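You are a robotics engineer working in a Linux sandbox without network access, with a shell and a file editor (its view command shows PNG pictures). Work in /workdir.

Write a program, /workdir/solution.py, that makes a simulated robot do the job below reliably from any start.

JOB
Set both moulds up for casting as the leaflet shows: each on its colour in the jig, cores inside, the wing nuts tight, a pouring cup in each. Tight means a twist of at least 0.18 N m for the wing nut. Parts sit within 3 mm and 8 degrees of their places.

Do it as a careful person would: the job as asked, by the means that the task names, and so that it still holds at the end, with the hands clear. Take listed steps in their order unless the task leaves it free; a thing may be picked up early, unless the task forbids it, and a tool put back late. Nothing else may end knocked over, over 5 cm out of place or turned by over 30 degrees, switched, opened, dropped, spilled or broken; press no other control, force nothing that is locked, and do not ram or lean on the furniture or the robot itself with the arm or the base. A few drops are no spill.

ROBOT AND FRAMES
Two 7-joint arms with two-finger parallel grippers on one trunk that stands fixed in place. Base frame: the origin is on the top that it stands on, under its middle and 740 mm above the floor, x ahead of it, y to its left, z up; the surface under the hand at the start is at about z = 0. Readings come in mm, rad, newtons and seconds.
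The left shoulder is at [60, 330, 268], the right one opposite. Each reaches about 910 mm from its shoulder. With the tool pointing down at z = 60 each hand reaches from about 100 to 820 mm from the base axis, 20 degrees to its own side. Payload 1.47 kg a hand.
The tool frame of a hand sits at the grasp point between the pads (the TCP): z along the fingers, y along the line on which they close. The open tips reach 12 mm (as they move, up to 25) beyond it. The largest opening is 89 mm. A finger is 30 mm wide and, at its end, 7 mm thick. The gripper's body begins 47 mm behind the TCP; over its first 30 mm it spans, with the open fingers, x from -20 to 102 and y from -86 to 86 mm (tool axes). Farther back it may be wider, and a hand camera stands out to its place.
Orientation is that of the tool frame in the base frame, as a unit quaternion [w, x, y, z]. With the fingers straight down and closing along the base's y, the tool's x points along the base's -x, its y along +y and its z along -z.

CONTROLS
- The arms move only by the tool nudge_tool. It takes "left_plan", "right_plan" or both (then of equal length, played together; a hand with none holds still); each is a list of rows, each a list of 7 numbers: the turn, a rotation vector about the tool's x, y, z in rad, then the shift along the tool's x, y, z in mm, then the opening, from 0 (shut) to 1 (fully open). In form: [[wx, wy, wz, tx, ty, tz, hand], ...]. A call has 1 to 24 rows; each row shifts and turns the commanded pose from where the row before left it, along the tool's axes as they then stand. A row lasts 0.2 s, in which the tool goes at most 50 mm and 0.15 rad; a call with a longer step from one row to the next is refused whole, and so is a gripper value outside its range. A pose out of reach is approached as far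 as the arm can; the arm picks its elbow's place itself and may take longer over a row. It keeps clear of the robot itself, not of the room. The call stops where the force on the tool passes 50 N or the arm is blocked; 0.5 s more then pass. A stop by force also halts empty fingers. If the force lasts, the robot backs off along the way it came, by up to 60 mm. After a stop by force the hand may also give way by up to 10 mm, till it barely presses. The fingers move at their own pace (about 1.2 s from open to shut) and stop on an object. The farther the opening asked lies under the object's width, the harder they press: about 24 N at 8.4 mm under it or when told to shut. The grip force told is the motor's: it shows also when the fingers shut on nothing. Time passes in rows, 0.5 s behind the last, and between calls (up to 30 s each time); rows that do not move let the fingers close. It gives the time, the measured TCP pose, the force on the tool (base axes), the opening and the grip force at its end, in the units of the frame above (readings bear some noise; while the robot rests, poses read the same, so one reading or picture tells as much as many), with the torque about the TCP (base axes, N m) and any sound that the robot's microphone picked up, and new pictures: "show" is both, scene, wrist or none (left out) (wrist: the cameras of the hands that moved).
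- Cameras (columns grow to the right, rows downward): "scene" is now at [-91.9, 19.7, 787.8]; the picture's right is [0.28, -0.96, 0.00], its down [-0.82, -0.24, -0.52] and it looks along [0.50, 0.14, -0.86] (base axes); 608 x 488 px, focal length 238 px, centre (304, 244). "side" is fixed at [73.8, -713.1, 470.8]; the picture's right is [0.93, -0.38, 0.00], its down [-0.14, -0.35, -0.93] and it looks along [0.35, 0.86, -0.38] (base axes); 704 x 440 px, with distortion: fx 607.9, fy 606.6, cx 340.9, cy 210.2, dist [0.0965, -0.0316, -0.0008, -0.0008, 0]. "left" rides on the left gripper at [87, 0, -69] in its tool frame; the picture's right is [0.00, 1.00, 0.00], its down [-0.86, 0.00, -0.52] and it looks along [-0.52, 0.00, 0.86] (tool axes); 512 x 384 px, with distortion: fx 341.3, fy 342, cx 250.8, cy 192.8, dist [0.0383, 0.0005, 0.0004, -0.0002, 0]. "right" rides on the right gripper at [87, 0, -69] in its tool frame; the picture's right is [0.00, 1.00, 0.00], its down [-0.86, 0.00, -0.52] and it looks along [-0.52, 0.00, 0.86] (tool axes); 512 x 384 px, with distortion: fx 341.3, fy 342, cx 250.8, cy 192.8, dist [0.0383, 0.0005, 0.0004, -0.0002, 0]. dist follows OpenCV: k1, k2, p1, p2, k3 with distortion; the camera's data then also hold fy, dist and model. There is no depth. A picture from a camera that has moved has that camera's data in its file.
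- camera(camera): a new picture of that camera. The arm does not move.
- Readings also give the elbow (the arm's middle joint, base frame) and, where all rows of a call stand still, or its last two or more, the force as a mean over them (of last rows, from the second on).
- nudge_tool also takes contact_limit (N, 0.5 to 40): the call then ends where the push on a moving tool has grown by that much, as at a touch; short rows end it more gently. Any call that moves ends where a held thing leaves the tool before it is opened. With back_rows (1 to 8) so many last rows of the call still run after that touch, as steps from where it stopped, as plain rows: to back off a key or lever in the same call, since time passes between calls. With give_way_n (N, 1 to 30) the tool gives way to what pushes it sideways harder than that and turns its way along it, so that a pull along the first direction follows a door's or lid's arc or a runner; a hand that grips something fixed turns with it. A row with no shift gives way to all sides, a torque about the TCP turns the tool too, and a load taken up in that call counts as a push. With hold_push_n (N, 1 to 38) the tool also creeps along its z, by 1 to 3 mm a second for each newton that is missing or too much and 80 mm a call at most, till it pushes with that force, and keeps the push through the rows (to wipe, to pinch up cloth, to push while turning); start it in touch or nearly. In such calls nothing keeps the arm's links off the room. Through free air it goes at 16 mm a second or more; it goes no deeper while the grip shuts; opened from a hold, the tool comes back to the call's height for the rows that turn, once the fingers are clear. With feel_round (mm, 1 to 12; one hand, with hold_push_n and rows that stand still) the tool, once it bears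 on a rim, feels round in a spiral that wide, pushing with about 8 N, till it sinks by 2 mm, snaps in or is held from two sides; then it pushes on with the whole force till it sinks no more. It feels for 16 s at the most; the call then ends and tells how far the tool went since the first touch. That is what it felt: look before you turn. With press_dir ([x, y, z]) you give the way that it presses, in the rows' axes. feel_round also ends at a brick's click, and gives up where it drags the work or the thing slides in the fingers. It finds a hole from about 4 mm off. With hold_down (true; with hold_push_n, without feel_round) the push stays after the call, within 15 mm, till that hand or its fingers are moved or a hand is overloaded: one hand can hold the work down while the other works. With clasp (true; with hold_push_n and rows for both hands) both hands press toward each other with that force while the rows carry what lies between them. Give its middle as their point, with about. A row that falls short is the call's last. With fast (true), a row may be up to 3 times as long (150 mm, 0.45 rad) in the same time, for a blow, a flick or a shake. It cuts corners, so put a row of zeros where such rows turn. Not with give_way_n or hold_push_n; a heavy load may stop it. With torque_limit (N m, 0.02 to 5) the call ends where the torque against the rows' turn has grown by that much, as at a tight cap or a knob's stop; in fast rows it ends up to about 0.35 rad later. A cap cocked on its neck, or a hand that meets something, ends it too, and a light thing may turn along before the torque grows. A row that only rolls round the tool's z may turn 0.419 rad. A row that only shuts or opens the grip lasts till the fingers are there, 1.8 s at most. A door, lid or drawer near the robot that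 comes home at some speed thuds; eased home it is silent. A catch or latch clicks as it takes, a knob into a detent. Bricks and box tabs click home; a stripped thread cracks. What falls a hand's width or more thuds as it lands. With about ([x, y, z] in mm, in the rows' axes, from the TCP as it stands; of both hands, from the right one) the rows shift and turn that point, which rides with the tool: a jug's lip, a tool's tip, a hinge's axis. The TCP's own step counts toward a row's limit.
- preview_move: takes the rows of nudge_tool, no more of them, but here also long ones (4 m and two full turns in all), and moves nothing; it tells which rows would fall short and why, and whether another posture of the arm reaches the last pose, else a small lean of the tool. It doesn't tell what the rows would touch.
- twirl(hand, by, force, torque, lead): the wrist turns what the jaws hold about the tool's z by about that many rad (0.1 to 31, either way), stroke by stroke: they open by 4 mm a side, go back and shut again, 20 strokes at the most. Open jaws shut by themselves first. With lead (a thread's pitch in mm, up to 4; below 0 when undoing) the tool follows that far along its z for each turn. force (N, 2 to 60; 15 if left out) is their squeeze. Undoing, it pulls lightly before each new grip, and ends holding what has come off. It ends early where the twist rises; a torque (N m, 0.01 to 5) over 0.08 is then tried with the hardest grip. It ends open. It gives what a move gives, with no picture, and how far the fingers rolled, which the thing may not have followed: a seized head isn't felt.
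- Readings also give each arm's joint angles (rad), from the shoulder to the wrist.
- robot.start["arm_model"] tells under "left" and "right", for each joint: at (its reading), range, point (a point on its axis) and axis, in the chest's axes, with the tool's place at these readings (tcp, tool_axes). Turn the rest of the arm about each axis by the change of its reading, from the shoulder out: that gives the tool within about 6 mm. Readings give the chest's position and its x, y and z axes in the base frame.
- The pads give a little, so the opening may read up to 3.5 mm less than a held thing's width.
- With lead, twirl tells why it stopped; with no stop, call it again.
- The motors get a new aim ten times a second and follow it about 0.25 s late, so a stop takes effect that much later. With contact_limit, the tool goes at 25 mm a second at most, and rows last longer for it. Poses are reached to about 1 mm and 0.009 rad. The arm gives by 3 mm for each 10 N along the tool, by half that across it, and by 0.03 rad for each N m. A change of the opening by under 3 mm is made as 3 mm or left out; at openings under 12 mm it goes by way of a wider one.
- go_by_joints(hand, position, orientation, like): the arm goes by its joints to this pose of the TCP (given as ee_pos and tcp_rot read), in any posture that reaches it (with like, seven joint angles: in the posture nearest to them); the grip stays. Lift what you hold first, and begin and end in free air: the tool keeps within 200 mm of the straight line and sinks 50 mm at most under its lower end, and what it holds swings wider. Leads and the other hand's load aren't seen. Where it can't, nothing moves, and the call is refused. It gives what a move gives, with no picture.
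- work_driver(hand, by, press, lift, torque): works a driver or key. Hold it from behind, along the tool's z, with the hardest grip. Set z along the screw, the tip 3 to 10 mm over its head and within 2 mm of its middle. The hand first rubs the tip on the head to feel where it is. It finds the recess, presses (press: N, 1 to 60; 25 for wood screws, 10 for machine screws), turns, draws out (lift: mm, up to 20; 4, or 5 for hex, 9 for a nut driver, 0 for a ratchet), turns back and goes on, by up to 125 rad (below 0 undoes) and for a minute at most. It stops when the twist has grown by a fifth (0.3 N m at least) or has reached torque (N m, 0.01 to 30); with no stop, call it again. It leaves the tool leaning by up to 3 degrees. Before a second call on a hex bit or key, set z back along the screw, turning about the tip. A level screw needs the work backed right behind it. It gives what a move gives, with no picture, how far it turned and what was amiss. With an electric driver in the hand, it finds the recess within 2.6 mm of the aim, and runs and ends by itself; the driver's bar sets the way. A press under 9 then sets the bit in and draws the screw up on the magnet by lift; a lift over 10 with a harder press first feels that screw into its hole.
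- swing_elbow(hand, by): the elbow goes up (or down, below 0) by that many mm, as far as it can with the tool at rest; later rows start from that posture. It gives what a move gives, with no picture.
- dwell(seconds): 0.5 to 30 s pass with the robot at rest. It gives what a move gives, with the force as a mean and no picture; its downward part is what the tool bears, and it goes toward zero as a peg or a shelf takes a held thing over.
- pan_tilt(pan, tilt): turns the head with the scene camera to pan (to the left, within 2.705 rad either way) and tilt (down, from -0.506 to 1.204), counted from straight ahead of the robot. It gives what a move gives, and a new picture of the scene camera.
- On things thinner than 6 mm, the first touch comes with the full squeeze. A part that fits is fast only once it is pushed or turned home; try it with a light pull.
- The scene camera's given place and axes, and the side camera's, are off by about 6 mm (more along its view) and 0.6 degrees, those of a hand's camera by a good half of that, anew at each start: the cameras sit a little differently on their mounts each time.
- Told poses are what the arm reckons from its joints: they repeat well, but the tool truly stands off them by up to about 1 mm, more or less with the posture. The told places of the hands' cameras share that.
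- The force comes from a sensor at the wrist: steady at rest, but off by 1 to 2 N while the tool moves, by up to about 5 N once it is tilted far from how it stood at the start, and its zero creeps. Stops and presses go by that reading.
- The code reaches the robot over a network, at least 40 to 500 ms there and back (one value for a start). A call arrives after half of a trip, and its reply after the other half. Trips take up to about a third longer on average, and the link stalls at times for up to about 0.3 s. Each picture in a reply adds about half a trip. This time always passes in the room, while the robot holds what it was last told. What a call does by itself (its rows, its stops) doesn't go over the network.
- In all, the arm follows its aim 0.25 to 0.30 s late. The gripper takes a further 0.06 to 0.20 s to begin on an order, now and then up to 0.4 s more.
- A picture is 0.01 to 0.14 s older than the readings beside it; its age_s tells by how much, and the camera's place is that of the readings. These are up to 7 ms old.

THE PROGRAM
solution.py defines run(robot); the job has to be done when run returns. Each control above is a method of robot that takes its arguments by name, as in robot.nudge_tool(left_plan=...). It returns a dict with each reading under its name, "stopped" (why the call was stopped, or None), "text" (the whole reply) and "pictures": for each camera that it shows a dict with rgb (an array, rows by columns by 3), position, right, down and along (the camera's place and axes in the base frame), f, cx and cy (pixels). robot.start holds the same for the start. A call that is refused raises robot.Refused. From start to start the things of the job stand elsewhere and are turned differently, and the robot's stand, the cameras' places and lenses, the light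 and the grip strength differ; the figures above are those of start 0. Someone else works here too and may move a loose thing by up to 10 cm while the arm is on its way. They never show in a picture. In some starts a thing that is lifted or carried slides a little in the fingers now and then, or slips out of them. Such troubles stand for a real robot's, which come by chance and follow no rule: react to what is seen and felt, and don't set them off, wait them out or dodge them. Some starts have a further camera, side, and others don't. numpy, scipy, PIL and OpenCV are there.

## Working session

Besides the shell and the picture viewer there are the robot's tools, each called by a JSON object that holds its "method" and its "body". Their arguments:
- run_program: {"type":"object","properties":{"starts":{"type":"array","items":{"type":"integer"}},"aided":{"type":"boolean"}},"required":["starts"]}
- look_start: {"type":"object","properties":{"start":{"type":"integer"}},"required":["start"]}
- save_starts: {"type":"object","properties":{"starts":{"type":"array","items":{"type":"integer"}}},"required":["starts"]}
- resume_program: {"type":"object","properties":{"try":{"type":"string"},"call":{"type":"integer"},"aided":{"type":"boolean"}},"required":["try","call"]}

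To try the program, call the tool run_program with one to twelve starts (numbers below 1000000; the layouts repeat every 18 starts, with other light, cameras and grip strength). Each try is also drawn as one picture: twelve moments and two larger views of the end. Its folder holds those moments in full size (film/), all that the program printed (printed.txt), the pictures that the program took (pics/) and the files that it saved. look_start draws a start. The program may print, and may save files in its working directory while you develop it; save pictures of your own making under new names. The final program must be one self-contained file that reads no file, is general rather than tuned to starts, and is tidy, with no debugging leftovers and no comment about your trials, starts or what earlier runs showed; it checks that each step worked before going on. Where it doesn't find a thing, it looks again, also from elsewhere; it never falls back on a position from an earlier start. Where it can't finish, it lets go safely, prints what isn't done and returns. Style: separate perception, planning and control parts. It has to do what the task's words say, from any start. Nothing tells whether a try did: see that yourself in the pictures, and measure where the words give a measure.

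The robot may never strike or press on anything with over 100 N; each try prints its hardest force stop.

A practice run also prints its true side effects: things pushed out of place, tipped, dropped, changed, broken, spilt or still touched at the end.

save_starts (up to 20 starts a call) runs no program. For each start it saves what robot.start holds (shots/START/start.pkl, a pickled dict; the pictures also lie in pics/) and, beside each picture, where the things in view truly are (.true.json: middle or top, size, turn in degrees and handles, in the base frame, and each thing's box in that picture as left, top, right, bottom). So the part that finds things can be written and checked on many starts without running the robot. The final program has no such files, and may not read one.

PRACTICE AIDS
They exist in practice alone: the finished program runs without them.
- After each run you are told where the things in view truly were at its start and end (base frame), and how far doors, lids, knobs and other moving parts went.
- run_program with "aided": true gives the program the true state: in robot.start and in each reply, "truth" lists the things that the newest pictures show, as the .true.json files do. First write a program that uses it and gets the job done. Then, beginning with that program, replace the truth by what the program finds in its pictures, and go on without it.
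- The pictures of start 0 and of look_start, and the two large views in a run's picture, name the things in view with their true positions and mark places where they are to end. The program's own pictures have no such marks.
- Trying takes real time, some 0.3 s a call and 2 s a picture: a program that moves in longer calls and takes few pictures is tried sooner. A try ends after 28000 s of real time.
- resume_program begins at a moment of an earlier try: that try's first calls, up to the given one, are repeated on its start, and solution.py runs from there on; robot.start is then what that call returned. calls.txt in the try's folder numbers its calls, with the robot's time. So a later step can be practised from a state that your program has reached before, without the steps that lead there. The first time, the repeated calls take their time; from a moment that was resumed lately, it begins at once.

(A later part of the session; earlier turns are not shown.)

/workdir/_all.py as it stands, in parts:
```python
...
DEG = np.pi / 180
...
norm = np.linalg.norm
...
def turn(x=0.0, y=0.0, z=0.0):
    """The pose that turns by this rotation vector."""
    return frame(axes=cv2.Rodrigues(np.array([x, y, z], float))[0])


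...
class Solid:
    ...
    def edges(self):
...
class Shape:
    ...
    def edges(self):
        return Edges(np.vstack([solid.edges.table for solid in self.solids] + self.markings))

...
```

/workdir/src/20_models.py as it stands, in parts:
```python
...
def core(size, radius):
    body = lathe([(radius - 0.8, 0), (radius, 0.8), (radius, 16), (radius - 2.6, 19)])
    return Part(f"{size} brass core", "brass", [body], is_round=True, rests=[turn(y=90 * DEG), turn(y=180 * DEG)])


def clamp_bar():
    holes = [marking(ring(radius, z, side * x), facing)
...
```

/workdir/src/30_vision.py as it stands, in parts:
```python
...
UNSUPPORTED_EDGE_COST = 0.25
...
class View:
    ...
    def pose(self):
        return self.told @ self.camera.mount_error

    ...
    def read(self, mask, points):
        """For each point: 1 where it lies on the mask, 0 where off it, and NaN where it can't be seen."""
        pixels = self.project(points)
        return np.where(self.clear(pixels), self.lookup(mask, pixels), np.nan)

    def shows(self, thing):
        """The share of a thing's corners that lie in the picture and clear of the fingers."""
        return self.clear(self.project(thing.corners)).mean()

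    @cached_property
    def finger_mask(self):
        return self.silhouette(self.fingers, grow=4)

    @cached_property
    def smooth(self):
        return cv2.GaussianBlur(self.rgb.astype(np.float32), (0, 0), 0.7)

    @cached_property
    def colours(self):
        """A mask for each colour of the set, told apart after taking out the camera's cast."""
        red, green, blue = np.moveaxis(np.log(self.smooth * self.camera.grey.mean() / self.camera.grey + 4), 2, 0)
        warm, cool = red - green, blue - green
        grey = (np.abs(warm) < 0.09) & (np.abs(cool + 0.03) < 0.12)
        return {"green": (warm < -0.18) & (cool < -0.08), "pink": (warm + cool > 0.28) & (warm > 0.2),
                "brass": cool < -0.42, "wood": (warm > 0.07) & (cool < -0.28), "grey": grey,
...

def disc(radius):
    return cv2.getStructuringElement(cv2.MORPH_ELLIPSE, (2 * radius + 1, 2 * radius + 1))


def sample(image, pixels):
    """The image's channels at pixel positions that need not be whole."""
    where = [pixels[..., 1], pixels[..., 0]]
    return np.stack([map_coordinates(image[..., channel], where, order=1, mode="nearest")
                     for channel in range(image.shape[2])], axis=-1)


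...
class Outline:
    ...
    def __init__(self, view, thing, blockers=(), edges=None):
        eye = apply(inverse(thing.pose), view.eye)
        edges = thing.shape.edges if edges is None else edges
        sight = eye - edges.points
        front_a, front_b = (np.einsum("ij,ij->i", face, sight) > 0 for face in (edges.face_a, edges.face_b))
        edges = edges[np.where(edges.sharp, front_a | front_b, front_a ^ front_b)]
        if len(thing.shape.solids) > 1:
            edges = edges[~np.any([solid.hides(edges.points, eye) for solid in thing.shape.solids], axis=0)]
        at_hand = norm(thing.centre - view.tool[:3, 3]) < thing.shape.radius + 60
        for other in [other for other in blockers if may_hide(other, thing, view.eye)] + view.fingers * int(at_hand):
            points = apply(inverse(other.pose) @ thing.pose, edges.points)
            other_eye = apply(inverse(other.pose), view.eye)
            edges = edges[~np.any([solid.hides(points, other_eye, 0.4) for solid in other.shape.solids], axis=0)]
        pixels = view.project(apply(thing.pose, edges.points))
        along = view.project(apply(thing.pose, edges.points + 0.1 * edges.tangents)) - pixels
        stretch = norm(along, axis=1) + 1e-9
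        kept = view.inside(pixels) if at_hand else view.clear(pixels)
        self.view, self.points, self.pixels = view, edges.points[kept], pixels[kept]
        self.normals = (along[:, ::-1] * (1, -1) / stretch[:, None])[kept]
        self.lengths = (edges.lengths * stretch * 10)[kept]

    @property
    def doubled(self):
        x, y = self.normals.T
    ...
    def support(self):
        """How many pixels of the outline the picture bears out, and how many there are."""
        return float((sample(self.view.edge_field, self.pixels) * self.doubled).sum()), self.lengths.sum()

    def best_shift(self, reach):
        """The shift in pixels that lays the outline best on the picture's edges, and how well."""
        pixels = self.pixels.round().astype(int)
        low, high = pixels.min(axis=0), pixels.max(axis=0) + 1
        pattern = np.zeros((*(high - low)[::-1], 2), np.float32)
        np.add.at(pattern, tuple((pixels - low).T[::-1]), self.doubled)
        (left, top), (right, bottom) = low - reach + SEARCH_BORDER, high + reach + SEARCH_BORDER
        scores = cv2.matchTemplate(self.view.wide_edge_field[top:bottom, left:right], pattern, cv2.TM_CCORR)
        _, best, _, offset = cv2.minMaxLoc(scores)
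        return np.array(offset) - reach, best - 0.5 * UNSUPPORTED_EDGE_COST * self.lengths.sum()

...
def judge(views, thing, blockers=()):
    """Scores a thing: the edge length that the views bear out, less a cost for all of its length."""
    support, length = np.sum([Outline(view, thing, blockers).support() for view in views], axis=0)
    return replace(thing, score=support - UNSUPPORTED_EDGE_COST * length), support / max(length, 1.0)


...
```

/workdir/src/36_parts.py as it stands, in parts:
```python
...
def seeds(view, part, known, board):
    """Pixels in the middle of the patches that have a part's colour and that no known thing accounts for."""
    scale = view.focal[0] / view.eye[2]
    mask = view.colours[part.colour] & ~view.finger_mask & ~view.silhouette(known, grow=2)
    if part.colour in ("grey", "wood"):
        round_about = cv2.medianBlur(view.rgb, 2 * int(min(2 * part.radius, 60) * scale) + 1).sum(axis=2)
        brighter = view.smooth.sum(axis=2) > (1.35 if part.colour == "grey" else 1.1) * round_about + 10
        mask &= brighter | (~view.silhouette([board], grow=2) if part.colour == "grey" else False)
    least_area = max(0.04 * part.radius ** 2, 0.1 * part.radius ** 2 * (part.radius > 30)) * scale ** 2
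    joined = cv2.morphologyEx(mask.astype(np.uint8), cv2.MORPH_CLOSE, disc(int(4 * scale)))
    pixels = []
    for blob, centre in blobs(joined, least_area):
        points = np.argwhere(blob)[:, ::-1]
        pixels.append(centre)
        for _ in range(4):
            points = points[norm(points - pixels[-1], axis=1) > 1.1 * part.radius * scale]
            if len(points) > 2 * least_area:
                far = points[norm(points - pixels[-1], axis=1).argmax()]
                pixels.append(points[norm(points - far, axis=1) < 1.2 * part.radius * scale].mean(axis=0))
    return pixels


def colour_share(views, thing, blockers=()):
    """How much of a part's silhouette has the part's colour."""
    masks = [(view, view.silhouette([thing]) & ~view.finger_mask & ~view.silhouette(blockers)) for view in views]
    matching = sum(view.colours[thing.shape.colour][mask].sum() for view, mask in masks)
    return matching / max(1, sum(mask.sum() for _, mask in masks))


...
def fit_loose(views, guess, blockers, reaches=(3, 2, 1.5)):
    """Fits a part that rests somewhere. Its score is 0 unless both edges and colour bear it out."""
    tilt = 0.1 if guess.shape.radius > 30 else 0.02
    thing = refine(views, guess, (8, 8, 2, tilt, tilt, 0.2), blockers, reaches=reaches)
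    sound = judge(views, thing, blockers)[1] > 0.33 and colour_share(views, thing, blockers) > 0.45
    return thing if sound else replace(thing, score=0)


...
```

View /workdir/m1.png

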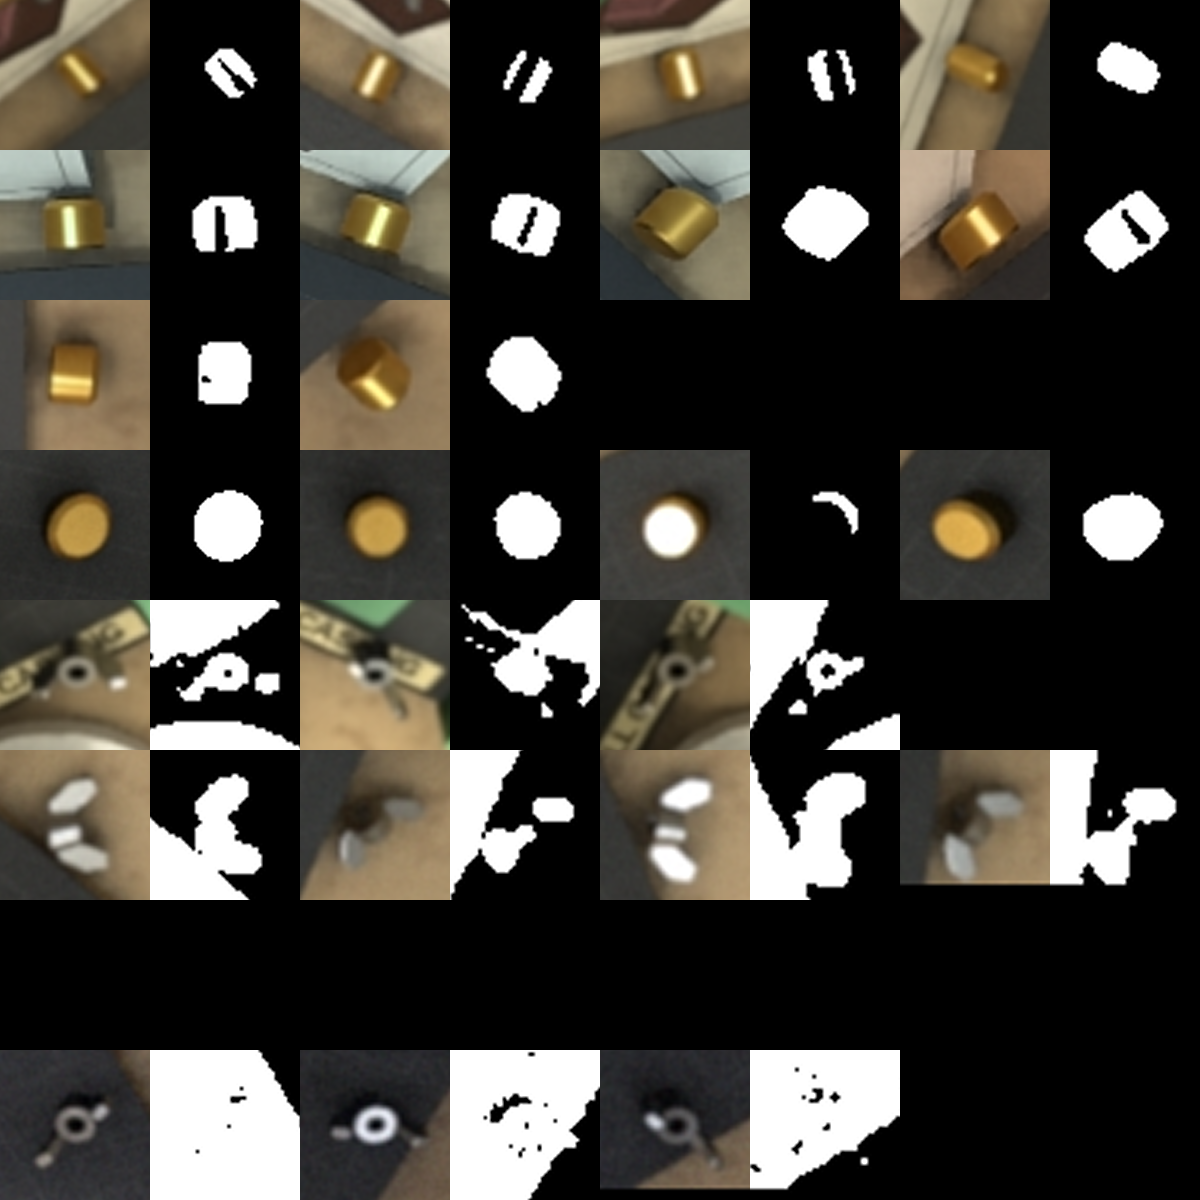

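```bash
cd /workdir && python - <<'E'
s=open('src/30_vision.py').read()
i=s.index("    @cached_property\n    def edge_field"); j=s.index("    @cached_property\n    def wide_edge_field")
s=s[:i]+'''    @cached_property
    def edge_field(self):
        """Per pixel, the clearer of the edges in brightness and in hue; see edge_vectors."""
        logs = np.log(cv2.GaussianBlur(self.smooth, (0, 0), 0.6) + 15)
        plain, hue = edge_vectors(self.smooth, 3), edge_vectors(logs - logs.mean(axis=2, keepdims=True), 0.018)
        return np.where(norm(plain, axis=2, keepdims=True) > norm(hue, axis=2, keepdims=True), plain, hue)

'''+s[j:]
s=s.replace('''def disc(radius):''','''def edge_vectors(image, noise):
    """Per pixel, the strength of the edge there (0 to 1) as a vector at twice its normal's angle."""
    dx, dy = (cv2.Scharr(image, -1, *order, scale=1 / 32) for order in ((1, 0), (0, 1)))
    doubled = np.dstack([(dx * dx - dy * dy).sum(axis=2), (2 * dx * dy).sum(axis=2)])
    energy = norm(doubled, axis=2) + 1e-9
    slope = np.sqrt(energy)
    strength = (slope / (cv2.dilate(slope, disc(2)) + noise)) ** 2
    return doubled * (strength / energy)[..., None]


def disc(radius):''')
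s=s.replace('''        self.lengths = (edges.lengths * stretch * 10)[kept]
''','''        self.lengths = (edges.lengths * stretch * 10)[kept]
        lit = np.maximum(edges.face_a @ thing.pose[2, :3], edges.face_b @ thing.pose[2, :3]) > 0.8
        self.expected = self.lengths @ np.where(lit, 1, 0.5)[kept]
''')
s=s.replace('''        """How many pixels of the outline the picture bears out, and how many there are."""
        return float((sample(self.view.edge_field, self.pixels) * self.doubled).sum()), self.lengths.sum()''','''        """How many pixels of the outline the picture bears out, and how many it should; unlit edges count less."""
        return float((sample(self.view.edge_field, self.pixels) * self.doubled).sum()), self.expected''')
s=s.replace("0.5 * UNSUPPORTED_EDGE_COST * self.lengths.sum()","0.5 * UNSUPPORTED_EDGE_COST * self.expected")
open('src/30_vision.py','w').write(s)
s=open('src/20_models.py').read()
s=s.replace("rests=[turn(y=90 * DEG), turn(y=180 * DEG)])\n\n\ndef clamp","rests=[turn(y=90 * DEG)])\n\n\ndef clamp")
open('src/20_models.py','w').write(s)
s=open('src/36_parts.py').read()
s=s.replace("sound = judge(views, thing, blockers)[1] > 0.33 and colour_share(views, thing, blockers) > 0.45","sound = colour_share(views, thing, blockers) > 0.25")
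s=s.replace("(8, 8, 2, tilt, tilt, 0.2)","(8, 8, 1 if tilt > 0.05 else 0.2, tilt, tilt, 0.2)")
s=s.replace("max(0.04 * part.radius ** 2, 0.1 * part.radius ** 2 * (part.radius > 30)) * scale ** 2","(0.1 * part.radius ** 2 if part.radius > 30 else 14) * scale ** 2")
open('src/36_parts.py','w').write(s)
E
(python t_det.py 1 19 29 24 25 30 > a.txt & python t_det.py 12 20 22 32 33 35 > b.txt; wait; cat a.txt b.txt)
```

```text
009_start1/ leaf [-0.  1. -1.] 0.2 cloth 1 t 0 0 23
   off lower green mould half [-0.7 -1.  -1.8] 0 0 455
   off small brass core [ 1.4 -3.1 -0. ] -1 90 59
   scores [455, 555, 131, 59, 819, 615, 332, 1505, 234, 169, 5, 64] extra [('pouring cup', [-123.0, 278.0, 2.0], 0)]
010_start19 leaf [ 1.  2. -1.] 0.0 cloth 1 t 0 0 21
   MISSED wing nut [144.0, 266.0, 20.0] 0
   scores [380, 275, 120, 76, 578, 382, 315, 1379, 149, 232, 21] extra [('pouring cup', [-107.0, 281.0, -2.0], 8), ('wing nut', [51.0, -246.0, -4.0], 1)]
010_start24 leaf [ 1. -3. -1.] -0.3 cloth 1 t 0 0 22
   off lower green mould half [-0.4  0.4 -2.4] 1 0 424
   scores [424, 447, 137, 105, 539, 443, 273, 1410, 220, 262, 14, 165] extra [('pouring cup', [38.0, 406.0, -2.0], 8), ('pouring cup', [-136.0, -336.0, 2.0], 3)]
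010_start25 leaf [ 1. -0. -1.] 0.1 cloth 1 t 0 0 26
   off lower green mould half [-0.5  1.5 -3.9] 4 0 418
   off pouring cup [ 1.6  1.1 -0.8] 1 0 296
   off wing nut [ 1.8  0.6 -1.6] 0 0 146
   scores [418, 138, 185, 198, 439, 453, 336, 1434, 272, 296, 64, 146] extra [('pouring cup', [-134.0, -320.0, -2.0], 10)]
010_start29 leaf [ 0. -4. -0.] 0.2 cloth 1 t 0 0 22
   off upper green mould half [-1.4  1.   1.1] 0 0 147
   scores [698, 147, 169, 176, 639, 433, 152, 1543, 196, 296, 95, 194] extra [('pouring cup', [58.0, -188.0, -1.0], 23), ('pouring cup', [271.0, 233.0, -12.0], 16), ('wing nut', [282.0, 261.0, -16.0], 5)]
010_start30 leaf [ 1. -3. -1.] 0.2 cloth 1 t 0 0 19
   scores [238, 653, 120, 182, 817, 666, 189, 1739, 265, 316, 13, 166] extra [('pouring cup', [145.0, -351.0, -2.0], 30), ('pouring cup', [-105.0, 281.0, -2.0], 21), ('pouring cup', [226.0, -227.0, -7.0], 14)]
009_start12 leaf [ 2. -5. -0.] -0.4 cloth 1 t 0 0 22
   scores [245, 593, 124, 181, 651, 651, 229, 1533, 288, 270, 54, 129] extra [('pouring cup', [-108.0, 368.0, -2.0], 18), ('wing nut', [128.0, -342.0, -3.0], 7)]
010_start20 leaf [ 1. -2. -0.] -0.1 cloth 1 t 0 0 19
   scores [296, 483, 130, 181, 839, 588, 74, 1573, 240, 272, 24, 113] extra [('pouring cup', [240.0, -252.0, -7.0], 13), ('pouring cup', [186.0, -360.0, -2.0], 8)]
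010_start22 leaf [ 2.  2. -0.] -0.1 cloth 1 t 0 0 21
   scores [432, 144, 173, 157, 541, 509, 340, 1637, 265, 220, 15, 59] extra [('pouring cup', [258.0, -233.0, -7.0], 8), ('pouring cup', [54.0, -299.0, -2.0], 6), ('cup stand', [203.0, 279.0, -17.0], 0)]
010_start32 leaf [ 1. -2. -0.] 0.1 cloth 1 t 0 0 20
   off lower pink mould half [1.5 0.8 2.5] 1 0 507
   scores [406, 410, 192, 78, 507, 511, 294, 1357, 261, 268, 12, 143] extra [('pouring cup', [90.0, 365.0, -2.0], 21), ('pouring cup', [-95.0, -254.0, 2.0], 9)]
010_start33 leaf [-1. -2. -1.] 0.0 cloth 1 t 0 0 21
   scores [483, 88, 180, 173, 672, 502, 328, 1469, 249, 228, 101, 165] extra [('pouring cup', [130.0, 399.0, -1.0], 25), ('pouring cup', [265.0, 251.0, -11.0], 8), ('pouring cup', [-134.0, 376.0, -2.0], 1)]
010_start35 leaf [ 0. -1. -1.] -0.1 cloth 1 t 0 0 23
   scores [593, 430, 167, 138, 638, 505, 268, 1567, 341, 292, 53, 110] extra [('pouring cup', [166.0, 359.0, 2.0], 32), ('pouring cup', [164.0, -353.0, -1.0], 11), ('pouring cup', [252.0, 168.0, -11.0], 7), ('wing nut', [-125.0, 261.0, -6.0], 0)]
```

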